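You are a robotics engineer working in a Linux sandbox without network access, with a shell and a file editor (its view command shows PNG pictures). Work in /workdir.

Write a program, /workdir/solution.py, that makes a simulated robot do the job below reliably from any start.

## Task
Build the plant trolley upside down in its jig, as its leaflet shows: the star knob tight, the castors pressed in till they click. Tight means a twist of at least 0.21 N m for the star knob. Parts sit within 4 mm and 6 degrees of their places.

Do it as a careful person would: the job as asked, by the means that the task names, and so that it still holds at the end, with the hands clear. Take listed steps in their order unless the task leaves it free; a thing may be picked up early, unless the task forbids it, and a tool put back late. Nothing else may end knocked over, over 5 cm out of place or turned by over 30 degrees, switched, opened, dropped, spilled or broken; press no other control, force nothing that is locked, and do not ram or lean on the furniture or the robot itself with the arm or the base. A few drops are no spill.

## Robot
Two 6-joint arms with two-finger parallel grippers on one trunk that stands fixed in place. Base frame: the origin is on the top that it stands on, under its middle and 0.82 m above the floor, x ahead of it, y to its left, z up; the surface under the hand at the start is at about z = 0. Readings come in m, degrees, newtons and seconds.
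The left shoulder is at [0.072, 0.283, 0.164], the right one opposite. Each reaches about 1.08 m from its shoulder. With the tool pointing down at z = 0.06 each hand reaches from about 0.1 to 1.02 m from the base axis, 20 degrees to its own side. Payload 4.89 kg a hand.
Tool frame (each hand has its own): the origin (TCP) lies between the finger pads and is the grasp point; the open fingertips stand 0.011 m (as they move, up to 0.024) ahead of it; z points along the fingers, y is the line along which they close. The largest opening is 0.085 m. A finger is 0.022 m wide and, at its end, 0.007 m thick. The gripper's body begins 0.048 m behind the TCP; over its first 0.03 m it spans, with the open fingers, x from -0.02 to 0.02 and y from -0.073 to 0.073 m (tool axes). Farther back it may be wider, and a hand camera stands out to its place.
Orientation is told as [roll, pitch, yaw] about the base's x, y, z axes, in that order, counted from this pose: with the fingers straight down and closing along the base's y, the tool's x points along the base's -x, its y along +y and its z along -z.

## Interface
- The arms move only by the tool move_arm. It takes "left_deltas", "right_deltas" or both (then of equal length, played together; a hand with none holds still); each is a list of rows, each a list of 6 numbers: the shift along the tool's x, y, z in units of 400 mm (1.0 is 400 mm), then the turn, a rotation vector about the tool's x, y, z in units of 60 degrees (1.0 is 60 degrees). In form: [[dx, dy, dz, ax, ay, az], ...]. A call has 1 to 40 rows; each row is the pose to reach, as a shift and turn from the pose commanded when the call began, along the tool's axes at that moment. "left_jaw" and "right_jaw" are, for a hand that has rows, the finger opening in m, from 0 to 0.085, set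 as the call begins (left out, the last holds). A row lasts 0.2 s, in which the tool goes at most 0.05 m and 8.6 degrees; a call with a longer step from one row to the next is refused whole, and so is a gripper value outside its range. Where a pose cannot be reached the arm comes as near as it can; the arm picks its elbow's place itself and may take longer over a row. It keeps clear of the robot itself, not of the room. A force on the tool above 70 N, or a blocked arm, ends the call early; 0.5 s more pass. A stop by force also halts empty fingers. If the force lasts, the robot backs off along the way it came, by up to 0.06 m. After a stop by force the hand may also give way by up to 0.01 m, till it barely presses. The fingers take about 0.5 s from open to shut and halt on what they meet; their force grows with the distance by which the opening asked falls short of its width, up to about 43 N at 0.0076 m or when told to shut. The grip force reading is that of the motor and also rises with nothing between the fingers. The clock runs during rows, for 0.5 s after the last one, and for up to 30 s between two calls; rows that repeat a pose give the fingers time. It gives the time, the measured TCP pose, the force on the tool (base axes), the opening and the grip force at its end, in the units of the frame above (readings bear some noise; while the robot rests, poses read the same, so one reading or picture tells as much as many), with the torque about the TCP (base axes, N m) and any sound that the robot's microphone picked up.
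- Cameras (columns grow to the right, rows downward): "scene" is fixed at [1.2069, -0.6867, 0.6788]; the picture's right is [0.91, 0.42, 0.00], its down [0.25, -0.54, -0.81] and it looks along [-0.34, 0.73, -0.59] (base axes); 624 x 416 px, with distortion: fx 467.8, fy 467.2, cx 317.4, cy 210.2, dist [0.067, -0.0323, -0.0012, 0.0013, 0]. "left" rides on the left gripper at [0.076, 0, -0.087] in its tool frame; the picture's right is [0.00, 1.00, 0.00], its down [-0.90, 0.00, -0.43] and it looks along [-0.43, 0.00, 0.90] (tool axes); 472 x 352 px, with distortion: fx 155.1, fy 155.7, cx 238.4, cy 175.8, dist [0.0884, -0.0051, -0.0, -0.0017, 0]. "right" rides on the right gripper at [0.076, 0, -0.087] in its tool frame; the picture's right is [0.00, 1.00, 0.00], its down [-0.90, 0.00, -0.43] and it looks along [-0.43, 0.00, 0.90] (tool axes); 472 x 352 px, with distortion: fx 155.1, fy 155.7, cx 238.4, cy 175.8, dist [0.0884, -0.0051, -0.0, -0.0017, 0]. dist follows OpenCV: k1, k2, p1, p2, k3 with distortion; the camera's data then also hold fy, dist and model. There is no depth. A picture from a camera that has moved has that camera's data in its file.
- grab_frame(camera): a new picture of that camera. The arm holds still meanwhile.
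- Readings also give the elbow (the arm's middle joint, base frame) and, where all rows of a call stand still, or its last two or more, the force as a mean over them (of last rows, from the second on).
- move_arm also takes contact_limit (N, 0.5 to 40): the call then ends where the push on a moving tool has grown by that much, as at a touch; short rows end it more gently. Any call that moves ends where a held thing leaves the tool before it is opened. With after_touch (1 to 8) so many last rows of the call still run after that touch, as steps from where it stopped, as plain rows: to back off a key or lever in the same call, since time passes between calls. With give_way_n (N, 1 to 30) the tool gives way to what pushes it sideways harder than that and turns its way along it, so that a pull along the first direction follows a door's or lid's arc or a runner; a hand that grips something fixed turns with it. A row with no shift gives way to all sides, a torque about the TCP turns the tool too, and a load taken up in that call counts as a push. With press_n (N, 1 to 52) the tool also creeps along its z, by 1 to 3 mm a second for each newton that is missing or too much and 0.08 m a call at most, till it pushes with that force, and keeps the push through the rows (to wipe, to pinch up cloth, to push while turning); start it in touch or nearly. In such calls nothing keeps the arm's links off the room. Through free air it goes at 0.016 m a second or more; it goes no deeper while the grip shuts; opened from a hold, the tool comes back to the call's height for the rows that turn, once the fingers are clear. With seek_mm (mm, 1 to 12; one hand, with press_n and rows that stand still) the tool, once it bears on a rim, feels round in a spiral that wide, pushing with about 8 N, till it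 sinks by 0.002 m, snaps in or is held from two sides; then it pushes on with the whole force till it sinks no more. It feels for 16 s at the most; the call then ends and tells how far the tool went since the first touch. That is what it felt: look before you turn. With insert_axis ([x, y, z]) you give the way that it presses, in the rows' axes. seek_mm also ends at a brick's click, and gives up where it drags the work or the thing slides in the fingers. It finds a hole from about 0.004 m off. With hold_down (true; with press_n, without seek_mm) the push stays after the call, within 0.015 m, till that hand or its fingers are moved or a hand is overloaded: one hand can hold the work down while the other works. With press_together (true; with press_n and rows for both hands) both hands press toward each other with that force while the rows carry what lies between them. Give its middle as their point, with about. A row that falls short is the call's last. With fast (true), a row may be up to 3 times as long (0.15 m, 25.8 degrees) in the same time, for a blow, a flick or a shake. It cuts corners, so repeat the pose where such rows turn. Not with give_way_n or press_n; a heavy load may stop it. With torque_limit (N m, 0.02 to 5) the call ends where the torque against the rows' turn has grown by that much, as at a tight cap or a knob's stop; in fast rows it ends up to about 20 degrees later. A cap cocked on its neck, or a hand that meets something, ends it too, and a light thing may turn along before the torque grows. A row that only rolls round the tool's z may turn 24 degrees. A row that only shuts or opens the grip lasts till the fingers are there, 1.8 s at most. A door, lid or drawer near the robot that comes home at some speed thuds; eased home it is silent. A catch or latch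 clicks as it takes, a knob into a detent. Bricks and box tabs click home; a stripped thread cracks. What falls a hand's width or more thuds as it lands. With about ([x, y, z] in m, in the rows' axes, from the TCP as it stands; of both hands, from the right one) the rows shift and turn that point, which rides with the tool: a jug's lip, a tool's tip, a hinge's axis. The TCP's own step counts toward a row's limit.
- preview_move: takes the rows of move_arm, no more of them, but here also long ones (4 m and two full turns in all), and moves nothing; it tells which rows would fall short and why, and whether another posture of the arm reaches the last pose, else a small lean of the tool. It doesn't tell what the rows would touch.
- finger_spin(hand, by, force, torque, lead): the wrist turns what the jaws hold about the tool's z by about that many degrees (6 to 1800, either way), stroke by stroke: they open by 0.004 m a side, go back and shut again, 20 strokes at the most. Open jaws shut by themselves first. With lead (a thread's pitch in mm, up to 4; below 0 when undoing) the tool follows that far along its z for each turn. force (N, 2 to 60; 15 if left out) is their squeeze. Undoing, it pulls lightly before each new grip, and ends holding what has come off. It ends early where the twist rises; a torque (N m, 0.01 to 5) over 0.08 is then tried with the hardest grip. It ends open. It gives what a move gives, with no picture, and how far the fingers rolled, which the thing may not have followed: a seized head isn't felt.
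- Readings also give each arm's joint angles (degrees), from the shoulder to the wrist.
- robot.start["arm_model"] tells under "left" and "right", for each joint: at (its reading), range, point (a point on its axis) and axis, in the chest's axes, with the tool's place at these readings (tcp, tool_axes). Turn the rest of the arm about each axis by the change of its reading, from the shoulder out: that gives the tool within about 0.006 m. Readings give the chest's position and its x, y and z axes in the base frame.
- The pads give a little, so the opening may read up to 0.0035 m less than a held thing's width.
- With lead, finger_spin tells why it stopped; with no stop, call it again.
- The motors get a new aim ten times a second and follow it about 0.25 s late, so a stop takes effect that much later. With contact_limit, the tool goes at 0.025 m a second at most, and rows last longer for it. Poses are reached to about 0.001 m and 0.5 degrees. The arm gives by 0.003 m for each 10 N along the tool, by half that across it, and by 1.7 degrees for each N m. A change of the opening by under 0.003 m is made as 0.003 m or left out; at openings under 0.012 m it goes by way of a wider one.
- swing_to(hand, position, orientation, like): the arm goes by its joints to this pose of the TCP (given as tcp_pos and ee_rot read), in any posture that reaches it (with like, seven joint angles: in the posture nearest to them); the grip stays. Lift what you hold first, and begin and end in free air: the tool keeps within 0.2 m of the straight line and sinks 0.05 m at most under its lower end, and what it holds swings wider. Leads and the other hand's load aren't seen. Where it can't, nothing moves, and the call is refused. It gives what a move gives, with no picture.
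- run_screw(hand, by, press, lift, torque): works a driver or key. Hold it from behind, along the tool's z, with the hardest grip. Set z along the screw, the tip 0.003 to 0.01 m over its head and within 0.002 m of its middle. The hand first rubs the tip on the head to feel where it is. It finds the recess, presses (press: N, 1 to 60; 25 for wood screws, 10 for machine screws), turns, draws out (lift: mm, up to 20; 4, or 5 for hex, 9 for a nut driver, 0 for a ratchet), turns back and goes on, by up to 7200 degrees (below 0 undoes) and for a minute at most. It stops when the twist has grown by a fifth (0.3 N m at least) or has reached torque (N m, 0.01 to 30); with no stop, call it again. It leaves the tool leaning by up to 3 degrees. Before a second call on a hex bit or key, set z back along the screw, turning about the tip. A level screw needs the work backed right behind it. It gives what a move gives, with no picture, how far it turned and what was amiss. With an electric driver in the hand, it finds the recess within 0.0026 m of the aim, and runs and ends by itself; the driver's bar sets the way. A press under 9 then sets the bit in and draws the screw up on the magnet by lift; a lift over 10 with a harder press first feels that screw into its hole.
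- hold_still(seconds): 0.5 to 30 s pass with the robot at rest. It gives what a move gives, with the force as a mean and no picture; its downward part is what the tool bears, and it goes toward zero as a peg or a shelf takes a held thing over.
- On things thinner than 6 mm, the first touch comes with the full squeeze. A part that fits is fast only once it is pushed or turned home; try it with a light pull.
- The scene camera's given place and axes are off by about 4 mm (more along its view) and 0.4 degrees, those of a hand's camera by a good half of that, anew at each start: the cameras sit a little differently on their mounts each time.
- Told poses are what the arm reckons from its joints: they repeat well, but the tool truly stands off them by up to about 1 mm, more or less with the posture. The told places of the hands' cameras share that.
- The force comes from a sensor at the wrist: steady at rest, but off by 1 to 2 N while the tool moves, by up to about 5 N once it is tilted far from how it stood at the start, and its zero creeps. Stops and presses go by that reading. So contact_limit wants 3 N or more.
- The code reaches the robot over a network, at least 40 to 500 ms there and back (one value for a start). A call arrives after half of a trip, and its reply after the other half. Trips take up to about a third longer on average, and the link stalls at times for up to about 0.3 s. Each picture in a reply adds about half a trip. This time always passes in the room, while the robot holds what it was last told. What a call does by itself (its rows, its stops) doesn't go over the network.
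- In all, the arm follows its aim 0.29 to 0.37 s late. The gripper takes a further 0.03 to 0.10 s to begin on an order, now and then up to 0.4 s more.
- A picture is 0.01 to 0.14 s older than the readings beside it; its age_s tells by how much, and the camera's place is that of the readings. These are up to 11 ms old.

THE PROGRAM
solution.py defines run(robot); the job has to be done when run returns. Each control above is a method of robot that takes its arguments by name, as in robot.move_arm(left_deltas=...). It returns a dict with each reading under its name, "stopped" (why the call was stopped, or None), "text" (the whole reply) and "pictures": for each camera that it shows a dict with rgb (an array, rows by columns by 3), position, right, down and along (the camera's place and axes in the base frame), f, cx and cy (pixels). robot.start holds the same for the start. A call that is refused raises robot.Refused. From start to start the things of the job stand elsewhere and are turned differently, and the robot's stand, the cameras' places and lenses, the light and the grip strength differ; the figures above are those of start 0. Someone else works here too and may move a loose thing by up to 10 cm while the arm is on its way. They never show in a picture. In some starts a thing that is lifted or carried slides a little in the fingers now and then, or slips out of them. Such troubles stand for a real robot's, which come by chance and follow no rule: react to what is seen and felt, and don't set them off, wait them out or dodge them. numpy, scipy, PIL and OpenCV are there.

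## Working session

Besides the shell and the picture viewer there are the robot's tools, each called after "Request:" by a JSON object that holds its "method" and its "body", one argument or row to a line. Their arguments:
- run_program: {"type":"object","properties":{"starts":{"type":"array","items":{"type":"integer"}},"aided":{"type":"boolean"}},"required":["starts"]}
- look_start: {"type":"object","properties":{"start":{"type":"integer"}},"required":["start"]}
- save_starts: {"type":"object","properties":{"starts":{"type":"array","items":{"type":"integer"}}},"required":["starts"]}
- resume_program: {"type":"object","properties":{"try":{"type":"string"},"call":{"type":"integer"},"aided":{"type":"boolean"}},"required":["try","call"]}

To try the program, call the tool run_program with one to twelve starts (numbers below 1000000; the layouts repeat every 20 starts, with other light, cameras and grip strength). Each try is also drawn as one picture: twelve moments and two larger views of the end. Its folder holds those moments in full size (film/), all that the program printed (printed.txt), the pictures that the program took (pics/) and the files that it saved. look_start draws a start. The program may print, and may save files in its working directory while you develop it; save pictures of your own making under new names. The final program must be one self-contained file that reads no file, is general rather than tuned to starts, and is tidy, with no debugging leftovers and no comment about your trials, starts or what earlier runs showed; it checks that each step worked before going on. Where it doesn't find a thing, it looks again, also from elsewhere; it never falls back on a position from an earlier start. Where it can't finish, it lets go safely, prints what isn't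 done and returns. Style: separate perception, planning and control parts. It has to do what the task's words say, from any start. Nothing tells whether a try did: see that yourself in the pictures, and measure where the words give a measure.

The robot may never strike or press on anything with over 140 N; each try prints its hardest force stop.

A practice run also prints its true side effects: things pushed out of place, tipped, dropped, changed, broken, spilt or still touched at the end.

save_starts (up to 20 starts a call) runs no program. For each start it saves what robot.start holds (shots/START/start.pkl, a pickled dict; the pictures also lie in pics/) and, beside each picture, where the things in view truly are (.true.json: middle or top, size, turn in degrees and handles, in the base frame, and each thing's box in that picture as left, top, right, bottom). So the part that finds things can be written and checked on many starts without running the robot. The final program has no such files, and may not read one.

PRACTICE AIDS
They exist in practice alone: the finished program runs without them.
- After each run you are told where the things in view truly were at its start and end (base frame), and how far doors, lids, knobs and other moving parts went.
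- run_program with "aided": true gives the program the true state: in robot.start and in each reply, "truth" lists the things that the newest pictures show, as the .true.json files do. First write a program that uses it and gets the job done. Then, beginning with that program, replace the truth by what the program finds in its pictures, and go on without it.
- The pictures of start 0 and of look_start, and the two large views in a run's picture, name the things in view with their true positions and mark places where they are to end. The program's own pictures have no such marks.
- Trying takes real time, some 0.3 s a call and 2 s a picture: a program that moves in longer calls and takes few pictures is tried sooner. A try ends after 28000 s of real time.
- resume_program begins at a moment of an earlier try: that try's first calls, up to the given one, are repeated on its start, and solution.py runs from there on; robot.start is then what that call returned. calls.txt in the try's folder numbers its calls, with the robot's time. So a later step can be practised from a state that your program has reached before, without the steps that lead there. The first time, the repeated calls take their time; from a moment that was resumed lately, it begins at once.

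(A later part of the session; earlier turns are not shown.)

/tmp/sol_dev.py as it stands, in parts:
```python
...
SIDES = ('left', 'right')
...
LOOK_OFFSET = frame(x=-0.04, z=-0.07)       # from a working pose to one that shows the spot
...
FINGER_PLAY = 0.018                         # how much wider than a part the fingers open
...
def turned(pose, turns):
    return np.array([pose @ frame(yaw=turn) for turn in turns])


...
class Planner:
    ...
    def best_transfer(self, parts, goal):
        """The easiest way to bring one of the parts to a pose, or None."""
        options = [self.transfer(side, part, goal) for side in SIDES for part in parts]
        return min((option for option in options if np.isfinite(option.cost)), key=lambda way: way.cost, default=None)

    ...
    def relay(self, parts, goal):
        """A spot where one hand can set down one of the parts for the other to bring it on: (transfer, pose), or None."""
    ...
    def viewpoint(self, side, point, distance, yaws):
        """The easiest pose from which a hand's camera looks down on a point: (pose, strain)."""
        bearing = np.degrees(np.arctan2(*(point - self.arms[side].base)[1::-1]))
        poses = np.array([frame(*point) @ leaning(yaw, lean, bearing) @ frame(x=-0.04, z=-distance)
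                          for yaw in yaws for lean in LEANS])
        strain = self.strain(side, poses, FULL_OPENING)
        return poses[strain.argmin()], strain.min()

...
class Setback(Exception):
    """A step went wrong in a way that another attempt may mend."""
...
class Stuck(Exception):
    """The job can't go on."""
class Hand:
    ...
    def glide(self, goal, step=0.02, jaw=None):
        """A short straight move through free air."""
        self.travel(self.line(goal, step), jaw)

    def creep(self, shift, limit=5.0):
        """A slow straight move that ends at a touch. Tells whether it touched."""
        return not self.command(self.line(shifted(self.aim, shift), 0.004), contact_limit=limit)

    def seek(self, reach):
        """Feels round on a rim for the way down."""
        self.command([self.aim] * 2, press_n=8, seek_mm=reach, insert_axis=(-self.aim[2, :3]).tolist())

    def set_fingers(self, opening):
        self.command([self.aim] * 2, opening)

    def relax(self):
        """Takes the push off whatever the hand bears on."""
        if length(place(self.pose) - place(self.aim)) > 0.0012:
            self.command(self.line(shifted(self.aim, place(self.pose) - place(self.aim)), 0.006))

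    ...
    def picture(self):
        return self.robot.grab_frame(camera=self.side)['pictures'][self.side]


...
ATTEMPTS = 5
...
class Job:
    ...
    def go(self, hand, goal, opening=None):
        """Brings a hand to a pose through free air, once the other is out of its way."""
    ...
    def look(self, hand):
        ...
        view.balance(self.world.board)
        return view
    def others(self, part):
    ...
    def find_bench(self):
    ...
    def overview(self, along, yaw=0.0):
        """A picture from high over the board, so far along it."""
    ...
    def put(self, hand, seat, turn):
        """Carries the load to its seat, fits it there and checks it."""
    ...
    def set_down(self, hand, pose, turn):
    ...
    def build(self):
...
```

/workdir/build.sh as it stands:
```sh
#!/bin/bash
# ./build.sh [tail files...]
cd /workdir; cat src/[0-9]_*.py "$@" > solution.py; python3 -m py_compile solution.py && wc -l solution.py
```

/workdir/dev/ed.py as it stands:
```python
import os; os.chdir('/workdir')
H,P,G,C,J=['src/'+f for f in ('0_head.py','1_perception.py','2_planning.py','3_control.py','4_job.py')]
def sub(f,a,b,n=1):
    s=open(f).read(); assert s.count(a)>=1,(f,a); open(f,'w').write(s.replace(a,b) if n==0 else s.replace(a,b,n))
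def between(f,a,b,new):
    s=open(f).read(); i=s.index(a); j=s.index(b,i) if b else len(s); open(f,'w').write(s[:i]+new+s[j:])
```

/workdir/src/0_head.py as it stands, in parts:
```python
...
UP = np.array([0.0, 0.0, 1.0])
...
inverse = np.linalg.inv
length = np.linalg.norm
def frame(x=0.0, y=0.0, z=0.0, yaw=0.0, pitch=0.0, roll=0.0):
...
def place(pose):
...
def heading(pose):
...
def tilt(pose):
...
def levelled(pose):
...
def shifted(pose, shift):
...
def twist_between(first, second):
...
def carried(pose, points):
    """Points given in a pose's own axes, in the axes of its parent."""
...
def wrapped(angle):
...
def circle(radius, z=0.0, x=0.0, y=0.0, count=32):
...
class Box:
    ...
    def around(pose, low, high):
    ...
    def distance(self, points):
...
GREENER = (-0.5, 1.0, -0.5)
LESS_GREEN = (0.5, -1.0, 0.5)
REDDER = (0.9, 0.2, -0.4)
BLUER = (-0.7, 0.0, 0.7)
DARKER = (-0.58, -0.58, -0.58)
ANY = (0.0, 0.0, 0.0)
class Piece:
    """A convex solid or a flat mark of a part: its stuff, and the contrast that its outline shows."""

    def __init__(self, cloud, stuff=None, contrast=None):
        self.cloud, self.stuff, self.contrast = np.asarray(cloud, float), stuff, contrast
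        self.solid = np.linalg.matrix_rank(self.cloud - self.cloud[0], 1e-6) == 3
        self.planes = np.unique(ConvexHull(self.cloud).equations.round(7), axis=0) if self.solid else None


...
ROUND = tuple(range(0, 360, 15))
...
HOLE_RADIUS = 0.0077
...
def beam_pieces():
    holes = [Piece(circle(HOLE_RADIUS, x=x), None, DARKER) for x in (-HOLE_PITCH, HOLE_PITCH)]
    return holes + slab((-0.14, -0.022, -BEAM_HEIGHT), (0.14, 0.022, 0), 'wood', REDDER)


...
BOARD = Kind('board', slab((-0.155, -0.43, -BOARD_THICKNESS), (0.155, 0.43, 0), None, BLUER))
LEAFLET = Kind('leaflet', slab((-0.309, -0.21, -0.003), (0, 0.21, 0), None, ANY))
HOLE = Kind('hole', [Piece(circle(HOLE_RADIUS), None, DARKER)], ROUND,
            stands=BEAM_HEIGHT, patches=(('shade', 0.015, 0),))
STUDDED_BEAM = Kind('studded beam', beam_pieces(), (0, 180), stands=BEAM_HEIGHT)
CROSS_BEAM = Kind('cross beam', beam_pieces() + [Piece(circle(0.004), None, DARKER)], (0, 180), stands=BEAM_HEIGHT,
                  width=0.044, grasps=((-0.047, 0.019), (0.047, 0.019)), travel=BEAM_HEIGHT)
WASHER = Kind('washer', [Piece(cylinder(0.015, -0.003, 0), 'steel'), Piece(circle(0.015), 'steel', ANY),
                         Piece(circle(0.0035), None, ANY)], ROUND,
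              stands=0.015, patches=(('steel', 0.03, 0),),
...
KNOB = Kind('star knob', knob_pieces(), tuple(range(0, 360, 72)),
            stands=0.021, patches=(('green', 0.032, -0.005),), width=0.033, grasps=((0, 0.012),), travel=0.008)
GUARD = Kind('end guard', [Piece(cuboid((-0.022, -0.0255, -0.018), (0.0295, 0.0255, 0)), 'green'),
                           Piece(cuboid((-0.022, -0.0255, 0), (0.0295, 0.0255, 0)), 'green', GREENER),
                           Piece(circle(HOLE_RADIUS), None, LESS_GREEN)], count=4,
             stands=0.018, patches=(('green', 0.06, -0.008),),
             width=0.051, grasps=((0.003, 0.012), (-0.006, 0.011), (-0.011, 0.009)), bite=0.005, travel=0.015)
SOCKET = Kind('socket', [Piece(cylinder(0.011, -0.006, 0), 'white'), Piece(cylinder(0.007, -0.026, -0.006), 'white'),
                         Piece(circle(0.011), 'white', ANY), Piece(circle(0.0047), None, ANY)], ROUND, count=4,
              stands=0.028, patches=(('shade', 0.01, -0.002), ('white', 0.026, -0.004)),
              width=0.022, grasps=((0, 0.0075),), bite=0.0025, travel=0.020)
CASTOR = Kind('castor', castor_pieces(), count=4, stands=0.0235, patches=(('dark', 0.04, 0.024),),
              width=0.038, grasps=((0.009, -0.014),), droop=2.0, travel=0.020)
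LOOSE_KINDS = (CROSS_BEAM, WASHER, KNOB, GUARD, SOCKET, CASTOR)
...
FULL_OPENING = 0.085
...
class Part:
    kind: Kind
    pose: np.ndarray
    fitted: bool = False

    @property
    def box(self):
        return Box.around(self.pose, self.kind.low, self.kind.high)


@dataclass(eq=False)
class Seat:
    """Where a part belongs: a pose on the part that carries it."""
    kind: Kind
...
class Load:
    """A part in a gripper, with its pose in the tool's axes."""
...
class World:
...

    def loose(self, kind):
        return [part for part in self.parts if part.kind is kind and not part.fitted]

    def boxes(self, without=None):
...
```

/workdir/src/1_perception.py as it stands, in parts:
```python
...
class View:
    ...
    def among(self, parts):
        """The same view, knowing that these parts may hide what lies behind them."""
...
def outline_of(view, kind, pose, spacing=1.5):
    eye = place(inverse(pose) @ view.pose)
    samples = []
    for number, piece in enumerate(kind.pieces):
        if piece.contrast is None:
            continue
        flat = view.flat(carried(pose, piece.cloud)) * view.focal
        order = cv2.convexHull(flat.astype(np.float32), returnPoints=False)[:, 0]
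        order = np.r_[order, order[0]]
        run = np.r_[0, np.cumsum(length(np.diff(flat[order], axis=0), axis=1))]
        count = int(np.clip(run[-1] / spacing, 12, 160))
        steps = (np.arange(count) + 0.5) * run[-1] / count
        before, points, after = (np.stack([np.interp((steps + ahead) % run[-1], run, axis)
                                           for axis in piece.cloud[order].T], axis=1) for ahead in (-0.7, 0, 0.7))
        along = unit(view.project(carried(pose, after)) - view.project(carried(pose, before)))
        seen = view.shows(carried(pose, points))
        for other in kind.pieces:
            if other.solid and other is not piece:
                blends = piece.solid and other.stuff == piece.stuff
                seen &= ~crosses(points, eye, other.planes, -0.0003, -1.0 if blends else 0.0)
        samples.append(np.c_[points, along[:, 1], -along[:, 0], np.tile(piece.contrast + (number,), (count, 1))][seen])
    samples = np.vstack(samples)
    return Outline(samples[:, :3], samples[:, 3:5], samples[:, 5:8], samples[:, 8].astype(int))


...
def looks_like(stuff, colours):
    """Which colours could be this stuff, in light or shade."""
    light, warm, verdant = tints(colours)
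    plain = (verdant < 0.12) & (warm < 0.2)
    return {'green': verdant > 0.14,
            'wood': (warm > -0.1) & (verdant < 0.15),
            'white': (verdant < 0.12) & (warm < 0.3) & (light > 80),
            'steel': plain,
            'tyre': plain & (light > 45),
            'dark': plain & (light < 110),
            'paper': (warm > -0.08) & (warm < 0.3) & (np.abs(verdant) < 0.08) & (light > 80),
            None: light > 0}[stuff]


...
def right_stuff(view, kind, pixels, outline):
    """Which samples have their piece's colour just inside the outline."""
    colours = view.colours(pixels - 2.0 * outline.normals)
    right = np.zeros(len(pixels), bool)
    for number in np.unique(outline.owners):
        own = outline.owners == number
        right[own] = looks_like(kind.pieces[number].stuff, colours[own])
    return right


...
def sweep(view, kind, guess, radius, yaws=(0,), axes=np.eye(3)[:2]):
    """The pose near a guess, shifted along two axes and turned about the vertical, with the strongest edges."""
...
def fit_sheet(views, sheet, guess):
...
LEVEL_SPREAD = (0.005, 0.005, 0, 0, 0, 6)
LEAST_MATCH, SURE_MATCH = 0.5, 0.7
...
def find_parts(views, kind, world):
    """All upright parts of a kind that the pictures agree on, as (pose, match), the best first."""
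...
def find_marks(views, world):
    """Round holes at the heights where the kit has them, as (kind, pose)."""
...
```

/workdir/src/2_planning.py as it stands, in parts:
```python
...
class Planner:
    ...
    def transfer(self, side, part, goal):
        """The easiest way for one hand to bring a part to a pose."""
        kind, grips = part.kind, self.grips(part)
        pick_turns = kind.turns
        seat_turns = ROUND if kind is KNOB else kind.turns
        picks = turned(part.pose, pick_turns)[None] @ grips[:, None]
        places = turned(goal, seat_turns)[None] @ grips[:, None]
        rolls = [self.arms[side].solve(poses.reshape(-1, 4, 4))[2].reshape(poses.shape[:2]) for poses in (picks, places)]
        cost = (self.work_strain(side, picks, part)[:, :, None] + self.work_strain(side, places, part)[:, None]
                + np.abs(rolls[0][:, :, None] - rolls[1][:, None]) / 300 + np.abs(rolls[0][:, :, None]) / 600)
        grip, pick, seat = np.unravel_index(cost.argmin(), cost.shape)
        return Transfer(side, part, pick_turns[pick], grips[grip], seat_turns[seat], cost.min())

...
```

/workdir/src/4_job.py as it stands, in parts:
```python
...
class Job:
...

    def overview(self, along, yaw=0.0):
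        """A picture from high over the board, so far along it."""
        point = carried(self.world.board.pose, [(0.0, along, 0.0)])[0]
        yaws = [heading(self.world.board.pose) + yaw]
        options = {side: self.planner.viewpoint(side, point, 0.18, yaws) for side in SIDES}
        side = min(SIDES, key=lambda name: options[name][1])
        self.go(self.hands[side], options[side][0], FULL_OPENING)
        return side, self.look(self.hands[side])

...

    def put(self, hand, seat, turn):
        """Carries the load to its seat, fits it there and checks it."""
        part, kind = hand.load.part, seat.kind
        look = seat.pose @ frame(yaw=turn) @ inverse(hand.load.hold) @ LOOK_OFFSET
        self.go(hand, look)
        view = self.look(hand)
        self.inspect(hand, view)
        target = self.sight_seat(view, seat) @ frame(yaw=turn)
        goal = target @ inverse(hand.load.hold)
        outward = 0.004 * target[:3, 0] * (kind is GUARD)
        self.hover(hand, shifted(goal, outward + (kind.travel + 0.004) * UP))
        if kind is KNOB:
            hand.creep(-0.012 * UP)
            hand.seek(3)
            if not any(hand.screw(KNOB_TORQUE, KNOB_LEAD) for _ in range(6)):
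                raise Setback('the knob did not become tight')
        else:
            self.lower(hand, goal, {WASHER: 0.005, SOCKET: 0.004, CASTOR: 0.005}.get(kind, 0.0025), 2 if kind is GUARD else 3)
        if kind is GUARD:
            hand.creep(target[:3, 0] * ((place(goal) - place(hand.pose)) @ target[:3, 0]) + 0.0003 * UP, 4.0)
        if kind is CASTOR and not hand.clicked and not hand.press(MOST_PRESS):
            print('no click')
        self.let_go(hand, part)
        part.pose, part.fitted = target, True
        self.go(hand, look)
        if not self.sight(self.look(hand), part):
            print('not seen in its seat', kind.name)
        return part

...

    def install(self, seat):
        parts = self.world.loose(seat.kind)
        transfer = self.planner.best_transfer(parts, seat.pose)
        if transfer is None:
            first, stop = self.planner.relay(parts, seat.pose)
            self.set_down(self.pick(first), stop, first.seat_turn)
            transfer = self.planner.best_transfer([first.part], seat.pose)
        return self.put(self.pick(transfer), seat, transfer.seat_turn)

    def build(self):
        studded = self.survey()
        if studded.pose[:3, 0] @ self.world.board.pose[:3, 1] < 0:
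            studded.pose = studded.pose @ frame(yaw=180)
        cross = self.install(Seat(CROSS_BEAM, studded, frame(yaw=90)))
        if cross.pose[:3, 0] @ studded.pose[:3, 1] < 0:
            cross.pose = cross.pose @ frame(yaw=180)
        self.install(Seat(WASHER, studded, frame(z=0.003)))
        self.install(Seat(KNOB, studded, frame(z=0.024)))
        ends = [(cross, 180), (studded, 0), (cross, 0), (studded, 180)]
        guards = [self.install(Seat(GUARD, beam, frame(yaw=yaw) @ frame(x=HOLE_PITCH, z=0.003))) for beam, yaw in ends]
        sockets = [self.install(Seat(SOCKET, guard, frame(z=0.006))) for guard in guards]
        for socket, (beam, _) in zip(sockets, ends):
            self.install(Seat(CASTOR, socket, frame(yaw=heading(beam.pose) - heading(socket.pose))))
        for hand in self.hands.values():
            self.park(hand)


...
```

```bash
cd /workdir/dev && python3 - <<'EOF'
from ed import *
sub(H,"LESS_GREEN = (0.5, -1.0, 0.5)\n","")
sub(H,"DARKER = (-0.58","LIGHTER = (0.58, 0.58, 0.58)\nDARKER = (-0.58")
sub(H,"""    def __init__(self, cloud, stuff=None, contrast=None):
        self.cloud, self.stuff, self.contrast = np.asarray(cloud, float), stuff, contrast
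""","""    def __init__(self, cloud, stuff=None, contrast=None, hole=False):
        self.cloud, self.stuff, self.contrast, self.hole = np.asarray(cloud, float), stuff, contrast, hole
""")
sub(H,"Piece(circle(HOLE_RADIUS, x=x), None, DARKER)","Piece(circle(HOLE_RADIUS, x=x), 'wood', LIGHTER, hole=True)")
sub(H,"[Piece(circle(HOLE_RADIUS), None, DARKER)], ROUND","[Piece(circle(HOLE_RADIUS), None, LIGHTER, hole=True)], ROUND")
sub(H,"Piece(circle(0.004), None, DARKER)","Piece(circle(0.004), 'wood', LIGHTER, hole=True)")
sub(H,"Piece(circle(0.0035), None, ANY)","Piece(circle(0.0035), 'steel', ANY, hole=True)")
sub(H,"Piece(circle(HOLE_RADIUS), None, LESS_GREEN)","Piece(circle(HOLE_RADIUS), 'green', GREENER, hole=True)")
sub(H,"Piece(circle(0.0047), None, ANY)","Piece(circle(0.0047), 'white', ANY, hole=True)")
sub(P,"        order = np.r_[order, order[0]]\n","        order = np.r_[order, order[0]][::-1 if piece.hole else 1]\n")
sub(P,"'white': (verdant < 0.12) & (warm < 0.3) & (light > 80)","'white': (verdant < 0.12) & (warm < 0.13) & (light > 80)")
sub(P,'"""Which samples have their piece\'s colour just inside the outline."""','"""Which samples have their piece\'s colour on its side of the outline."""')
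sub(H,"    fitted: bool = False\n","    fitted: bool = False\n    lost: bool = False\n")
sub(G,"        pick_turns = kind.turns\n        seat_turns","        seat_turns")
sub(G,"turned(part.pose, pick_turns)","turned(part.pose, kind.turns)")
sub(G,"pick_turns[pick]","kind.turns[pick]")
between(J,"    def overview(","    def put(",'''    def overview(self, point, yaw):
        """A picture of a point from high over it, with the hand that took it."""
        yaws = [heading(self.world.board.pose) + yaw]
        options = {side: self.planner.viewpoint(side, point, 0.18, yaws) for side in SIDES}
        side = min(SIDES, key=lambda name: options[name][1])
        if not np.isfinite(options[side][1]):
            return []
        self.go(self.hands[side], options[side][0], FULL_OPENING)
        return [(side, self.look(self.hands[side]))]

    def scan(self, stations, across):
        """Pictures along the board, looking one way on the way out and the other on the way back."""
        points = carried(self.world.board.pose, [(across, along, 0.0) for along in stations])
        shots = [shot for point in points for shot in self.overview(point, 90)]
        return shots + [shot for point in points[::-1] for shot in self.overview(point, -90)]

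    def calibrate(self, hand, views, marks):
        """Finds how a hand's camera sits, by looking at the same holes from three sides."""
        rings = [[self.planner.viewpoint(hand.side, place(pose), 0.1, [yaw]) for yaw in (110, 0, -110)] for _, pose in marks]
        for pose, _ in min(rings, key=lambda ring: sum(strain for _, strain in ring)):
            self.go(hand, pose, FULL_OPENING)
            views.append(self.look(hand))
        self.mounts[hand.side] = calibrate(views, marks)[0]

    def take_stock(self, views):
        """Adds the parts that the pictures show to the list. Tells whether the kit is complete."""
        world = self.world
        for kind in LOOSE_KINDS:
            for pose, match in find_parts(views, kind, world):
                along = abs(pose[:3, 0] @ world.board.pose[:3, 1]) > 0.95
                in_jig = kind is CROSS_BEAM and along and length((place(pose) - place(world.board.pose))[:2]) < 0.03
                part = Part(STUDDED_BEAM if in_jig else kind, pose, fitted=in_jig)
                room = all(other.box.distance(place(part.box.pose)) > 0.005 for other in world.parts)
                if room and match > SURE_MATCH - 0.05 and len(world.all(part.kind)) < kind.count:
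                    world.parts.append(part)
        return all(len(world.all(kind)) == kind.count for kind in LOOSE_KINDS + (STUDDED_BEAM,))

    def survey(self):
        self.find_bench()
        world = self.world
        shots = self.scan((-0.3, -0.1, 0.1, 0.3), -0.02)
        views = [view for _, view in shots]
        marks = find_marks(views, world)
        if not marks:
            raise Stuck('no part of the kit was found')
        for side in SIDES[::-1]:
            self.calibrate(self.hands[side], [view for name, view in shots if name == side], marks)
        leaflet_on_board = inverse(world.board.pose) @ world.leaflet.pose
        world.board.pose = fit_sheet(views, BOARD, world.board.pose)
        world.leaflet.pose = fit(views, LEAFLET, world.board.pose @ leaflet_on_board, (0.002, 0.003, 0, 0, 0, 0.5))[0]
        for stations, across in (((-0.36, -0.2, 0.0, 0.2, 0.36), -0.07), ((-0.36, -0.2, 0.0, 0.2, 0.36), 0.05), (None, None)):
            if self.take_stock(views):
                break
            if stations is None:
                raise Stuck('the kit was not all found')
            views = [view for _, view in self.scan(stations, across)]
        world.racks = [Box.around(levelled(part.pose), (-0.06, -0.02, -0.03), (0.06, 0.02, 0)) for part in world.all(CASTOR)]
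        world.racks += [Box.around(part.pose, (-0.025, -0.025, -0.03), (0.025, 0.025, -0.0115)) for part in world.all(SOCKET)]

    def search(self, part):
        """Looks for a part that is not where it was, first round that place and then all over the board."""
        point = place(part.pose) * (1, 1, 0) + UP * self.world.floor
        for looks in (lambda: self.overview(point, 90) + self.overview(point, -90), lambda: self.scan((-0.36, -0.2, 0.0, 0.2, 0.36), -0.02)):
            views = [view for _, view in looks()]
            for pose, match in find_parts(views, part.kind, self.world):
                middle = place(Part(part.kind, pose).box.pose)
                if match > SURE_MATCH - 0.05 and all(other.box.distance(middle) > 0.005 for other in self.world.parts if other is not part):
                    part.pose, part.lost = pose, False
                    return
        raise Stuck(f'the {part.kind.name} was not found again')

    # ---- picking up and putting down

    def sight(self, view, part, radius=0.006):
        """Brings a part's pose up to date from a picture. Tells whether it is there."""
        view = view.among(self.others(part))
        yaws = range(0, 72, 8) if part.kind is KNOB else (0,)
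        pose, match = fit([view], part.kind, sweep(view, part.kind, part.pose, radius, yaws), LEVEL_SPREAD)
        if match > LEAST_MATCH:
            part.pose = pose
        return match > LEAST_MATCH

    def pick(self, transfer):
        hand, part, kind = self.hands[transfer.side], transfer.part, transfer.part.kind
        self.go(hand, transfer.pick @ LOOK_OFFSET, kind.width + FINGER_PLAY)
        part.lost = True
        before = part.pose
        if not self.sight(self.look(hand), part):
            raise Setback(f'the {kind.name} is not where it was')
        if kind is KNOB:
            transfer.pick_turn += 72 * round(wrapped(heading(before) - heading(part.pose)) / 72)
        clear = kind.overlap + 0.01
        hand.glide(shifted(transfer.pick, clear * UP))
        if hand.creep(place(transfer.pick) - place(hand.aim)) and hand.height > place(transfer.pick)[2] + 0.002:
            hand.glide(shifted(hand.aim, clear * UP))
            raise Setback(f'the fingers met something at the {kind.name}')
        hand.set_fingers(0.0)
        if abs(hand.opening - kind.width) > 0.004:
            hand.set_fingers(kind.width + FINGER_PLAY)
            hand.glide(shifted(hand.aim, clear * UP))
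            raise Setback(f'the fingers missed the {kind.name}')
        part.lost = False
        hand.load = Load(part, inverse(hand.pose) @ part.pose @ frame(yaw=transfer.pick_turn))
        hand.glide(shifted(hand.aim, max(kind.travel + 0.015, self.world.floor + 0.045 - part.bottom) * UP))
        return hand

    def inspect(self, hand, view):
        """Measures how the part lies in the fingers."""
        load = hand.load
        guess = hand.pose @ load.hold
        pivot = frame(*place(hand.pose @ frame(z=0.015))) @ shifted(hand.pose, -place(hand.pose))
        pose, match = fit([view], load.part.kind, guess, (0.001, 0.001, 0.0003, 0.2, 0.5, 0.3), pivot)
        if match > LEAST_MATCH:
            load.hold = inverse(hand.pose) @ pose
        load.part.pose = hand.pose @ load.hold
        return match

    def sight_seat(self, view, seat):
        if not self.sight(view, seat.base, 0.004):
            raise Setback(f'the seat for the {seat.kind.name} was not seen')
        pose = seat.pose
        if seat.kind in (GUARD, SOCKET):
            hole = shifted(pose, -UP * place(seat.offset)[2])
            found, match = fit([view.among(self.others(seat.base))], HOLE, hole, LEVEL_SPREAD)
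            if match > LEAST_MATCH:
                pose = shifted(pose, place(found) - place(hole))
        return pose

    def lower(self, hand, goal, slack, reach):
        """Lowers the load till it is within slack of the goal's height, feeling for the way in where it stops short."""
        for _ in range(3):
            hand.creep((place(goal)[2] - 0.003 - hand.height) * UP)
            if hand.height < place(goal)[2] + slack:
                return
            hand.seek(reach)
            if hand.height < place(goal)[2] + slack:
                return
        raise Setback(f'the {hand.load.part.kind.name} did not go in')

    def let_go(self, hand, part):
        hand.relax()
        hand.load = None
        hand.set_fingers(part.kind.width + FINGER_PLAY)
        hand.glide(shifted(hand.aim, (part.kind.overlap + 0.012) * UP))

    def hover(self, hand, goal):
        hand.glide(shifted(goal, 0.008 * UP))
        hand.glide(goal)

''')
sub(J,"outward = 0.004 *","outward = 0.002 *")
sub(J,"""            hand.creep(target[:3, 0] * ((place(goal) - place(hand.pose)) @ target[:3, 0]) + 0.0003 * UP, 4.0)""",
"""            hand.creep(target[:3, 0] * ((place(goal) - place(hand.pose)) @ target[:3, 0]) + 0.001 * UP, 6.0)""")
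between(J,"    def install(","    def build(",'''    def bring(self, seat):
        for part in self.world.loose(seat.kind):
            if part.lost:
                self.search(part)
        parts = self.world.loose(seat.kind)
        transfer = self.planner.best_transfer(parts, seat.pose)
        if transfer is None:
            first, stop = self.planner.relay(parts, seat.pose)
            self.set_down(self.pick(first), stop, first.seat_turn)
            transfer = self.planner.best_transfer([first.part], seat.pose)
        return self.put(self.pick(transfer), seat, transfer.seat_turn)

    def recover(self, setback):
        print(f'Trying again: {setback}.')
        for hand in self.hands.values():
            if hand.load:
                hand.load.part.lost, hand.load.part.pose = True, hand.pose @ hand.load.hold
                if hand.opening > hand.load.part.kind.width / 2:
                    raise Stuck(str(setback))
                hand.load = None

    def install(self, seat):
        for _ in range(ATTEMPTS):
            try:
                return self.bring(seat)
            except Setback as setback:
                self.recover(setback)
        raise Stuck(f'the {seat.kind.name} could not be fitted')

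''')
sub(J,"        studded = self.survey()\n","        self.survey()\n        studded = self.world.all(STUDDED_BEAM)[0]\n")
sub(H,"    def loose(self, kind):\n        return [part for part in self.parts if part.kind is kind and not part.fitted]\n","    def all(self, kind):\n        return [part for part in self.parts if part.kind is kind]\n\n    def loose(self, kind):\n        return [part for part in self.all(kind) if not part.fitted]\n")
sub(H,"""        return Box.around(self.pose, self.kind.low, self.kind.high)
""","""        return Box.around(self.pose, self.kind.low, self.kind.high)

    @property
    def bottom(self):
        return min(carried(self.pose, piece.cloud)[:, 2].min() for piece in self.kind.pieces)
""")
EOF
cat > tail.py <<'EOF'


# ---------------- DEV ONLY ----------------
import pickle, time, traceback, sys
np.set_printoptions(precision=1, suppress=True, linewidth=200)
LOG = []
NAMES = {'studded beam': 'studded beam', 'cross beam': 'cross beam', 'washer': 'wide washer', 'star knob': 'star knob', 'end guard': 'end guard', 'socket': 'castor socket', 'castor': 'twin castor'}
def true_pose(kind, t):
    c = np.array(t['centre'], float); mid = (kind.low + kind.high) / 2
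    if kind is STUDDED_BEAM: mid = np.array([0, 0, -0.006])
    return frame(*c, yaw=t['yaw'], pitch=t['tilt'] if kind is CASTOR and t['tilt'] < 4 else 0) @ frame(*-mid)
class Rec:
    def __init__(s, r): s.r = r; s.start = r.start; s.n = 0; s.truth = []; s.t = 0; s.last = None; s.calls = open('trace.txt', 'w'); s.log = open('log.txt', 'w'); s.Refused = r.Refused
    def __getattr__(s, name):
        def call(**kw):
            o = getattr(s.r, name)(**kw); s.n += 1
            if name == 'grab_frame':
                s.truth = o.get('truth', []); print(s.n, name, kw, file=s.calls); return o
            s.t = o['time']; s.last = o
            side = kw.get('hand') or ('left' if 'left_deltas' in kw else 'right')
            extra = [l[:170] for l in o['text'].split('\n') if l and not l.startswith(('left_', 'right_', 'chest', 'time', 'left joints', 'right joints', 'truth')) and 'as much as was asked' not in l]
            k = {a: (len(b) if 'deltas' in a else round(b, 4) if isinstance(b, float) else b) for a, b in kw.items() if a != 'insert_axis'}
            print(s.n, '%.1f' % s.t, name, k, o[side + '_tcp_pos'], o[side + '_ee_rot'], 'F', o[side + '_ft_force'], 'T', o[side + '_torque'], 'w', o[side + '_width'], 'j7', o[side + '_joint angles'][6], extra or '', file=s.calls, flush=True)
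            odd = [e for e in extra if not any(w in e for w in ('force on the tool changed', 'sank and bears', 'strokes', 'camera', 'picture'))]
            if odd: say('   !', name, odd, loud=any(not any(w in e for w in ('since the first touch', 'fingers rolled', 'heard: snap', 'rose to the torque')) for e in odd))
            return o
        return call
JOB = None
def say(*a, loud=False):
    for f in [JOB.robot.log] + [sys.stdout] * bool(loud): print('[%d %.0f]' % (JOB.robot.n, JOB.robot.t), *a, flush=True, file=f)
def mm(v): return np.round(np.asarray(v) * 1000, 1)
def nearest_truth(kind, pose):
    ts = [t for t in JOB.robot.truth if t['name'] == NAMES.get(kind.name)]
    return min(ts, key=lambda t: length(np.array(t['centre']) - place(Part(kind, pose).box.pose)), default=None)
def truth_gap(kind, pose):
    t = nearest_truth(kind, pose)
    if t is None: return None
    d = np.array(t['centre']) - place(Part(kind, pose).box.pose) - (0, 0, 0.006 * (kind is STUDDED_BEAM))
    return d, 0 if kind.turns is ROUND or kind is KNOB else (t['yaw'] - heading(pose) + 180 / len(kind.turns)) % (360 / len(kind.turns)) - 180 / len(kind.turns), t['tilt'] - tilt(pose)
def vs_truth(kind, pose):
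    g = truth_gap(kind, pose)
    return 'no truth' if g is None else 'true-est %s dyaw %.0f dtilt %.0f' % (mm(g[0]), g[1], g[2])
def off(kind, pose):
    g = truth_gap(kind, pose); return g is not None and (length(g[0]) > 0.0045 or abs(g[1]) > 4 or abs(g[2]) > 4)
def wrap(cls, name):
    def deco(f):
        old = getattr(cls, name); setattr(cls, name, lambda self, *a, **k: f(old, self, *a, **k))
    return deco
def dump_part(p): return (p.kind.name, p.pose.copy(), p.fitted)
@wrap(Hand, 'picture')
def _(old, self):
    pic = old(self); w = JOB.world; fr = sys._getframe(3)
    loc = fr.f_locals; part = loc.get('part'); seat = loc.get('seat')
    d = dict(pic); d['rgb'] = cv2.imencode('.png', np.asarray(pic['rgb']))[1]
    LOG.append(dict(n=JOB.robot.n, side=self.side, pic=d, tool=self.pose.copy(), opening=self.opening, tag=fr.f_code.co_name, mount=JOB.mounts[self.side].copy(),
                    load=(w.parts.index(self.load.part), self.load.hold.copy()) if self.load else None, truth=JOB.robot.truth, parts=[dump_part(p) for p in w.parts],
                    part=w.parts.index(part) if part in w.parts else None, seat=(w.parts.index(seat.base), seat.offset) if seat else None, board=w.board.pose.copy(), leaflet=w.leaflet.pose.copy()))
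    return pic
@wrap(Job, 'take_stock')
def _(old, self, views):
    r = old(self, views)
    say('stock', r, [(p.kind.name, np.round(place(p.pose)[:2], 3).tolist(), round(heading(p.pose))) for p in self.world.parts], loud=not r); return r
@wrap(Job, 'survey')
def _(old, self):
    r = old(self); say('board', mm(place(self.world.board.pose)), 'leaflet', mm(place(self.world.leaflet.pose)), round(heading(self.world.leaflet.pose), 1)); return r
_cal = calibrate
def calibrate(views, marks):
    r = _cal(views, marks); say('mount', mm(r[0][:3]), np.round(np.degrees(r[0][3:]), 2).tolist(), r[1:]); return r
_fit = fit; LAST = [0]
def fit(*a, **k):
    r = _fit(*a, **k); LAST[0] = r[1]; return r
@wrap(Job, 'sight')
def _(old, self, view, part, *a, **k):
    before = part.pose.copy(); ok = old(self, view, part, *a, **k)
    say('sight', part.kind.name, ok, '%.2f' % LAST[0], 'moved', mm(place(part.pose) - place(before)), '%.1f' % wrapped(heading(part.pose) - heading(before)), vs_truth(part.kind, part.pose), loud=not ok or off(part.kind, part.pose))
    return ok
@wrap(Job, 'inspect')
def _(old, self, hand, view):
    before = hand.load.hold.copy(); r = old(self, hand, view); part = hand.load.part
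    say('held', part.kind.name, '%.2f' % r, 'shift', mm(place(hand.load.hold) - place(before)), 'turn', np.degrees(twist_between(before, hand.load.hold)[3:]), vs_truth(part.kind, part.pose), loud=r < 0.5 or off(part.kind, part.pose)); return r
@wrap(Job, 'hover')
def _(old, self, hand, goal):
    old(self, hand, goal); say('hover miss', mm(place(hand.pose) - place(goal)), np.degrees(twist_between(goal, hand.pose)[3:]), 'lean %.0f' % (180 - tilt(goal)))
@wrap(Job, 'lower')
def _(old, self, hand, goal, *a):
    try: return old(self, hand, goal, *a)
    finally: say('lowered', mm(place(hand.pose) - place(goal)))
@wrap(Job, 'pick')
def _(old, self, tr):
    say('== pick', tr.part.kind.name, tr.side, mm(place(tr.part.pose))); h = old(self, tr); say('gripped w', h.opening); return h
@wrap(Job, 'search')
def _(old, self, part):
    try: return old(self, part)
    finally: say('searched', part.kind.name, not part.lost, mm(place(part.pose)), 'yaw %.0f tilt %.0f' % (heading(part.pose), tilt(part.pose)), vs_truth(part.kind, part.pose), [(t['centre'], t['yaw'], t['tilt']) for t in self.robot.truth if t['name'] == NAMES[part.kind.name]], loud=True)
@wrap(Job, 'recover')
def _(old, self, setback):
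    say('recover:', setback, loud=True); return old(self, setback)
@wrap(Hand, 'press')
def _(old, self, *a):
    z = self.height; r = old(self, *a); say('press', r, 'F', self.force, 'sank', mm(z - self.height), loud=not r); return r
def run(robot):
    global JOB
    rec = Rec(robot); JOB = Job(rec); t0 = time.time()
    try: JOB.build()
    except Exception as e:
        if isinstance(e, (Stuck, Setback)): say('FAILED', repr(e), loud=True)
        else: traceback.print_exc(file=sys.stdout)
        for cam in ('left', 'right', 'scene'):
            rec.grab_frame(camera=cam)
    finally:
        pickle.dump(LOG, open('log.pkl', 'wb')); say('real %.0f s' % (time.time() - t0), loud=True)
EOF
python3 q6.py 13 8 3| grep -v -e board -e left -e right | cut -c1-200; cd ..; ./build.sh dev/tail.py
```

```text
8 marks 12 [('s', 2), ('s', 1), ('s', 1), ('h', 2), ('h', 1), ('h', 2), ('h', 2), ('h', 3), ('h', 1), ('h', 1), ('h', 2), ('h', 3)] 12s
   cross beam 8s  1.00#0 0.97#1
   washer     3s  0.93#2 0.93#2 0.54!!(196,0) 0.52!!(91,0)
   star knob  10s  0.90#3
   end guard  8s  0.95#4 0.93#5 0.89#6 0.83#7 0.82#7
   socket     6s  0.91#9 0.87#10 0.82#11 0.81#11 0.81#11 0.81#11 0.80#8 0.79#8 0.78#8 0.76#8 0.76#8 0.61!!(263,0) 0.60!!(212,0) 0.58!!(212,0) 0.57!!(195,0) 0.56!!(190,0) 0.52!!(304,0)
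   castor     16s  0.88#14 0.80#15 0.79#12 0.79#12 0.79#15 0.74#13
3 marks 9 [('s', 5), ('h', 1), ('h', 1), ('h', 2), ('h', 4), ('h', 7), ('h', 5), ('h', 57), ('h', 4)] 11s
   cross beam 4s  1.00#0 0.90#1
   washer     4s  0.91#2 0.91#2 0.56!!(358,0) 0.53!!(102,0) 0.52!!(194,0) 0.51!!(162,0) 0.50!!(294,0) 0.50!!(102,0) 0.50!!(193,0)
   star knob  11s  0.81#3 0.81#3 0.81#3 0.80#3
   end guard  7s  0.94#4 0.88#5 0.79#6 0.79#6 0.74#7 0.72#7
   socket     6s  0.87#10 0.85#11 0.84#11 0.83#9 0.83#9 0.83#9 0.80#8 0.80#8 0.67!!(261,0) 0.67!!(259,0) 0.64!!(198,0) 0.62!!(250,0) 0.62!!(217,0) 0.60!!(215,0) 0.60!!(210,0) 0.57!!(300,0) 0.55!!(190,
   castor     18s  0.85#14 0.83#13 0.83#13 0.81#15 0.79#15 0.79#12 0.79#12 0.78#12
1468 solution.py
```

Request:
{"method": "run_program", "body": {
  "starts": [100,101,102,103],
  "aided": true
}}

```text
start 100: the program ran to its end; ended at 723 s after 273 calls; force stops 1, the hardest at 70 N; side effects: tr castor3 is still touched; picture: runs/014_start100/film.png
truly, at the start (base frame, m): cross beam middle [0.855, -0.125, 0.024], turned -180.0 degrees; wide washer middle [0.95, 0.2, 0.026], turned 90.0 degrees; end guard middle [0.926, -0.295, 0.021], turned 180.0 degrees; castor socket middle [0.955, 0.305, 0.027], turned 90.0 degrees; end guard middle [0.93, -0.203, 0.021], turned 90.0 degrees; castor socket middle [0.955, 0.365, 0.027], turned 90.0 degrees; end guard middle [0.82, -0.299, 0.021], turned -90.0 degrees; castor socket middle [0.955, 0.425, 0.027], turned 90.0 degrees; end guard middle [0.816, -0.207, 0.021], turned 180.0 degrees; castor socket middle [0.955, 0.485, 0.027], turned 90.0 degrees; star knob middle [0.76, 0.2, 0.023], turned 90.0 degrees; twin castor middle [0.755, 0.354,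 0.049], turned 90.0 degrees; twin castor middle [0.755, 0.469, 0.049], turned 90.0 degrees; twin castor middle [0.84, 0.354, 0.049], turned 90.0 degrees; twin castor middle [0.84, 0.469, 0.049], turned 90.0 degrees; glue bottle middle [0.5, -0.465, 0.088], turned -100.0 degrees
truly, at the end (base frame, m): cross beam middle [0.855, 0.09, 0.024], turned -180.0 degrees; wide washer middle [0.854, 0.09, 0.038], turned 68.0 degrees; end guard middle [0.856, -0.029, 0.03], turned -90.0 degrees; castor socket middle [0.955, 0.305, 0.027], turned 73.0 degrees; end guard middle [0.734, 0.09, 0.03], turned -180.0 degrees; castor socket middle [0.856, -0.026, 0.032], turned 75.0 degrees; end guard middle [0.974, 0.091, 0.03], turned 0.0 degrees; castor socket middle [0.854, 0.205, 0.032], turned 75.0 degrees; end guard middle [0.854, 0.209, 0.03], turned 90.0 degrees; castor socket middle [0.738, 0.09, 0.032], turned 59.0 degrees; star knob middle [0.855, 0.09, 0.049], turned 70.0 degrees; twin castor middle [0.755, 0.354, 0.049], turned 90.0 degrees; twin castor middle [0.755, 0.469, 0.049], turned 90.0 degrees; twin castor middle [0.84, 0.354, 0.049], turned 90.0 degrees; twin castor middle [0.897, 0.092, 0.111], turned -179.0 degrees; studded beam middle [0.855, 0.09, 0.03], turned 90.0 degrees
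truly, parts that move: island left top drawer slides from 0 (shut) to 351 (open) mm: 0 at the start, 0 to 0 on the way, 0 at the end; island right top drawer slides from 0 (shut) to 351 (open) mm: 0 at the start, 0 to 0 on the way, 0 at the end
645]    ! move_arm ['stops so far: 1, the hardest at 70 N']
[229 646]    ! move_arm ['stops so far: 1, the hardest at 70 N']
[231 650]    ! move_arm ['stops so far: 1, the hardest at 70 N']
[233 652]    ! move_arm ['stops so far: 1, the hardest at 70 N']
[234 654]    ! move_arm ['stops so far: 1, the hardest at 70 N']
[235 656]    ! move_arm ['stops so far: 1, the hardest at 70 N']
[236 657]    ! move_arm ['stops so far: 1, the hardest at 70 N']
[237 661]    ! move_arm ['stops so far: 1, the hardest at 70 N']
[239 663]    ! move_arm ['stops so far: 1, the hardest at 70 N']
[240 664]    ! move_arm ['stops so far: 1, the hardest at 70 N']
[241 667]    ! move_arm ['stops so far: 1, the hardest at 70 N']
[242 668]    ! move_arm ['stops so far: 1, the hardest at 70 N']
[243 669]    ! move_arm ['stops so far: 1, the hardest at 70 N']
[244 671]    ! move_arm ['stops so far: 1, the hardest at 70 N']
[246 674]    ! move_arm ['stops so far: 1, the hardest at 70 N']
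[248 676]    ! move_arm ['stops so far: 1, the hardest at 70 N']
[249 678]    ! move_arm ['stops so far: 1, the hardest at 70 N']
[250 680]    ! move_arm ['stops so far: 1, the hardest at 70 N']
[251 682]    ! move_arm ['stops so far: 1, the hardest at 70 N']
[252 685]    ! move_arm ['stops so far: 1, the hardest at 70 N']
[254 687]    ! move_arm ['stops so far: 1, the hardest at 70 N']
[255 689]    ! move_arm ['stops so far: 1, the hardest at 70 N']
[256 692]    ! move_arm ['stops so far: 1, the hardest at 70 N']
[257 693]    ! move_arm ['stops so far: 1, the hardest at 70 N']
[258 694]    ! move_arm ['stops so far: 1, the hardest at 70 N']
[259 696]    ! move_arm ['stops so far: 1, the hardest at 70 N']
[261 700]    ! move_arm ['stops so far: 1, the hardest at 70 N']
[263 702]    ! move_arm ['stops so far: 1, the hardest at 70 N']
[264 705]    ! move_arm ['stops so far: 1, the hardest at 70 N']
[265 708]    ! move_arm ['stops so far: 1, the hardest at 70 N']
[266 709]    ! move_arm ['stops so far: 1, the hardest at 70 N']
[267 714]    ! move_arm ['stops so far: 1, the hardest at 70 N']
[268 719]    ! move_arm ['stops so far: 1, the hardest at 70 N']
[269 721]    ! move_arm ['stops so far: 1, the hardest at 70 N']
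[270 721] sight socket False 0.00 moved [0. 0. 0.] 0.0 true-est [-115.   112.8   -0. ] dyaw 0 dtilt 0
[270 721] recover: the seat for the castor was not seen
Trying again: the seat for the castor was not seen.
[270 721] FAILED Stuck('the seat for the castor was not seen')
[273 721] real 1042 s

start 101: the program ran to its end; ended at 777 s after 328 calls; force stops 0; side effects: tr castor0 is still touched; picture: runs/014_start101/film.png
truly, at the start (base frame, m): cross beam middle [0.855, -0.125, 0.024], turned 180.0 degrees; wide washer middle [0.95, 0.2, 0.026], turned 90.0 degrees; end guard middle [0.926, -0.295, 0.021], turned 180.0 degrees; castor socket middle [0.955, 0.305, 0.027], turned 90.0 degrees; end guard middle [0.93, -0.204, 0.021], turned 90.0 degrees; castor socket middle [0.955, 0.365, 0.027], turned 90.0 degrees; end guard middle [0.82, -0.299, 0.021], turned -90.0 degrees; castor socket middle [0.955, 0.425, 0.027], turned 90.0 degrees; end guard middle [0.816, -0.207, 0.021], turned 180.0 degrees; castor socket middle [0.955, 0.485, 0.027], turned 90.0 degrees; star knob middle [0.76, 0.2, 0.023], turned 90.0 degrees; twin castor middle [0.755, 0.354, 0.049], turned 90.0 degrees; twin castor middle [0.755, 0.469, 0.049], turned 90.0 degrees; twin castor middle [0.84, 0.354, 0.049], turned 90.0 degrees; twin castor middle [0.84, 0.469, 0.049], turned 90.0 degrees; trolley leaflet middle [0.579, 0.136, 0.133], turned 88.0 degrees
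truly, at the end (base frame, m): cross beam middle [0.855, 0.089, 0.024], turned -180.0 degrees; wide washer middle [0.855, 0.089, 0.037], turned 66.0 degrees; end guard middle [0.856, -0.032, 0.03], turned -89.0 degrees; castor socket middle [0.856, -0.028, 0.034], turned 69.0 degrees; end guard middle [0.735, 0.089, 0.03], turned -180.0 degrees; end guard middle [0.854, 0.209, 0.03], turned 90.0 degrees; castor socket middle [0.971, 0.089, 0.032], turned 72.0 degrees; end guard middle [0.975, 0.09, 0.03], turned 0.0 degrees; star knob middle [0.855, 0.089, 0.049], turned 62.0 degrees; twin castor middle [0.855, -0.005, 0.074], turned 90.0 degrees; twin castor middle [0.958, 0.09, 0.059], turned -180.0 degrees; twin castor middle [0.726, 0.089, 0.059], turned -179.0 degrees; twin castor middle [0.854, 0.218, 0.059], turned 90.0 degrees; studded beam middle [0.855, 0.089, 0.03], turned 90.0 degrees; trolley kit board middle [0.855, 0.09, 0.018], turned 90.0 degrees; shelf pin middle [0.667, -0.415, 0.005], turned 31.0 degrees
truly, parts that move: island left top drawer slides from 0 (shut) to 351 (open) mm: 0 at the start, 0 to 0 on the way, 0 at the end; island right top drawer slides from 0 (shut) to 351 (open) mm: 0 at the start, 0 to 0 on the way, 0 at the end
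[76 182] held star knob 0.24 shift [0. 0. 0.] turn [-0. -0.  0.] true-est [-0.3  0.  -0.9] dyaw 0 dtilt -0
[323 772] held castor 0.33 shift [0. 0. 0.] turn [-0.  0. -0.] true-est [ -0.1   0.9 -22.4] dyaw -0 dtilt 5
[325 776] recover: the left hand fell short
Trying again: the left hand fell short.
[325 776] FAILED Stuck('the left hand fell short')
[328 776] real 1172 s

start 102: the program ran to its end; ended at 224 s after 88 calls; force stops 0; side effects: tr washer is still touched; picture: runs/014_start102/film.png
truly, at the start (base frame, m): cross beam middle [0.855, -0.125, 0.024], turned 180.0 degrees; wide washer middle [0.95, 0.2, 0.026], turned 90.0 degrees; end guard middle [0.926, -0.295, 0.021], turned 180.0 degrees; castor socket middle [0.955, 0.305, 0.027], turned 90.0 degrees; end guard middle [0.93, -0.204, 0.021], turned 90.0 degrees; castor socket middle [0.955, 0.365, 0.027], turned 90.0 degrees; end guard middle [0.82, -0.299, 0.021], turned -90.0 degrees; castor socket middle [0.955, 0.425, 0.027], turned 90.0 degrees; end guard middle [0.816, -0.207, 0.021], turned 180.0 degrees; castor socket middle [0.955, 0.485, 0.027], turned 90.0 degrees; star knob middle [0.76, 0.2, 0.023], turned 90.0 degrees; twin castor middle [0.755, 0.354, 0.049], turned 90.0 degrees; twin castor middle [0.755, 0.469, 0.049], turned 90.0 degrees; twin castor middle [0.84, 0.354, 0.049], turned 90.0 degrees; twin castor middle [0.84, 0.469, 0.049], turned 90.0 degrees; pencil middle [0.425, -0.14, 0.004], turned -95.0 degrees
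truly, at the end (base frame, m): cross beam middle [0.856, 0.089, 0.024], turned -180.0 degrees; wide washer middle [0.821, 0.123, 0.101], turned 68.0 degrees; end guard middle [0.926, -0.296, 0.021], turned 180.0 degrees; castor socket middle [0.955, 0.304, 0.027], turned 90.0 degrees; end guard middle [0.93, -0.204, 0.021], turned 90.0 degrees; castor socket middle [0.955, 0.364, 0.027], turned 90.0 degrees; end guard middle [0.82, -0.299, 0.021], turned -90.0 degrees; castor socket middle [0.955, 0.424, 0.027], turned 90.0 degrees; end guard middle [0.816, -0.207, 0.021], turned 180.0 degrees; castor socket middle [0.955, 0.484, 0.027], turned 90.0 degrees; star knob middle [0.76, 0.2, 0.023], turned 90.0 degrees; twin castor middle [0.755, 0.354, 0.049], turned 90.0 degrees; twin castor middle [0.755, 0.469, 0.049], turned 90.0 degrees; twin castor middle [0.84, 0.354, 0.049], turned 90.0 degrees; twin castor middle [0.84, 0.468, 0.049], turned 90.0 degrees; studded beam middle [0.855, 0.089, 0.03], turned 90.0 degrees
[34 75] stock False [('studded beam', [0.855, 0.088], 90), ('cross beam', [0.855, -0.125], 0), ('washer', [0.945, 0.198], 0), ('star knob', [0.76, 0.198], 0), ('end guard', [0.821, -0.209], 180), ('end guard', [0.821, -0.296], -90), ('end guard', [0.931, -0.208], 90), ('end guard', [0.931, -0.296], -180), ('socket', [0.95, 0.302], 0), ('socket', [0.949, 0.424], 0), ('socket', [0.95, 0.483], 0), ('socket', [0.949, 0.366], 0), ('castor', [0.838, 0.342], 91), ('castor', [0.755, 0.342], 90), ('castor', [0.755, 0.454], 91)]
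[85 224] held washer 0.24 shift [0. 0. 0.] turn [-0. -0.  0.] true-est [ 1.9 -1.7  1. ] dyaw 0 dtilt 1
[85 224] sight studded beam False 0.49 moved [0. 0. 0.] 0.0 true-est [-0.6 -0.3 -0. ] dyaw -0 dtilt -0
[85 224] recover: the seat for the washer was not seen
Trying again: the seat for the washer was not seen.
[85 224] FAILED Stuck('the seat for the washer was not seen')
[88 224] real 397 s

start 103: the program ran to its end; ended at 841 s after 336 calls; force stops 0; side effects: none; picture: runs/014_start103/film.png
truly, at the start (base frame, m): cross beam middle [0.855, -0.125, 0.024], turned -180.0 degrees; wide washer middle [0.95, 0.2, 0.026], turned 90.0 degrees; end guard middle [0.926, -0.295, 0.021], turned 180.0 degrees; castor socket middle [0.955, 0.305, 0.027], turned 90.0 degrees; end guard middle [0.93, -0.203, 0.021], turned 90.0 degrees; castor socket middle [0.955, 0.365, 0.027], turned 90.0 degrees; end guard middle [0.82, -0.299, 0.021], turned -90.0 degrees; castor socket middle [0.955, 0.425, 0.027], turned 90.0 degrees; end guard middle [0.816, -0.207, 0.021], turned 180.0 degrees; castor socket middle [0.955, 0.485, 0.027], turned 90.0 degrees; star knob middle [0.76, 0.2, 0.023], turned 90.0 degrees; twin castor middle [0.755, 0.354, 0.049], turned 90.0 degrees; twin castor middle [0.755, 0.469, 0.049], turned 90.0 degrees; twin castor middle [0.84, 0.354, 0.049], turned 90.0 degrees; twin castor middle [0.84, 0.469, 0.049], turned 90.0 degrees; blue cordless driver direction switch middle [0.395, 0.669, 0.027], slid to 0.0 (shut 0.0, open 0.014)
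truly, at the end (base frame, m): cross beam middle [0.856, 0.089, 0.024], turned -179.0 degrees; wide washer middle [0.855, 0.089, 0.037], turned 74.0 degrees; end guard middle [0.856, -0.03, 0.03], turned -90.0 degrees; castor socket middle [0.856, -0.027, 0.032], turned 73.0 degrees; end guard middle [0.736, 0.087, 0.03], turned -180.0 degrees; castor socket middle [0.971, 0.091, 0.032], turned 76.0 degrees; end guard middle [0.856, 0.209, 0.03], turned 90.0 degrees; castor socket middle [0.856, 0.205, 0.032], turned 73.0 degrees; end guard middle [0.976, 0.09, 0.03], turned 1.0 degrees; castor socket middle [0.74, 0.088, 0.032], turned 53.0 degrees; star knob middle [0.856, 0.089, 0.049], turned 74.0 degrees; twin castor middle [0.726, 0.088, 0.059], turned -179.0 degrees; twin castor middle [0.958, 0.09, 0.059], turned -178.0 degrees; twin castor middle [0.856, -0.013, 0.059], turned 91.0 degrees; twin castor middle [0.855, 0.219, 0.059], turned 91.0 degrees; shelf pin middle [0.667, -0.415, 0.005], turned 31.0 degrees
truly, parts that move: blue cordless driver direction switch slides from 0 (shut) to 14 (open) mm: 0 at the start, 0 to 0 on the way, 0 at the end; island left top drawer slides from 0 (shut) to 351 (open) mm: 0 at the start, 0 to 0 on the way, 0 at the end; island right top drawer slides from 0 (shut) to 351 (open) mm: 0 at the start, 0 to 0 on the way, 0 at the end
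[77 195] held star knob 0.49 shift [0. 0. 0.] turn [-0.  0.  0.] true-est [ 0.3  2.1 -0.4] dyaw 0 dtilt -0
[207 610] held socket 0.84 shift [-0.9  1.6 -0.1] turn [-0.  0. -0.] true-est [0.9 1.1 1. ] dyaw 0 dtilt 5
[222 637] held socket 0.55 shift [0.  1.1 0. ] turn [-0.  0. -0.] true-est [1.  1.1 0.6] dyaw 0 dtilt 7
[238 665] held socket 0.84 shift [-1.5  1.4 -0.1] turn [-0.  0. -0.] true-est [1.1 1.1 0.8] dyaw 0 dtilt 5
[336 841] real 1268 s
```

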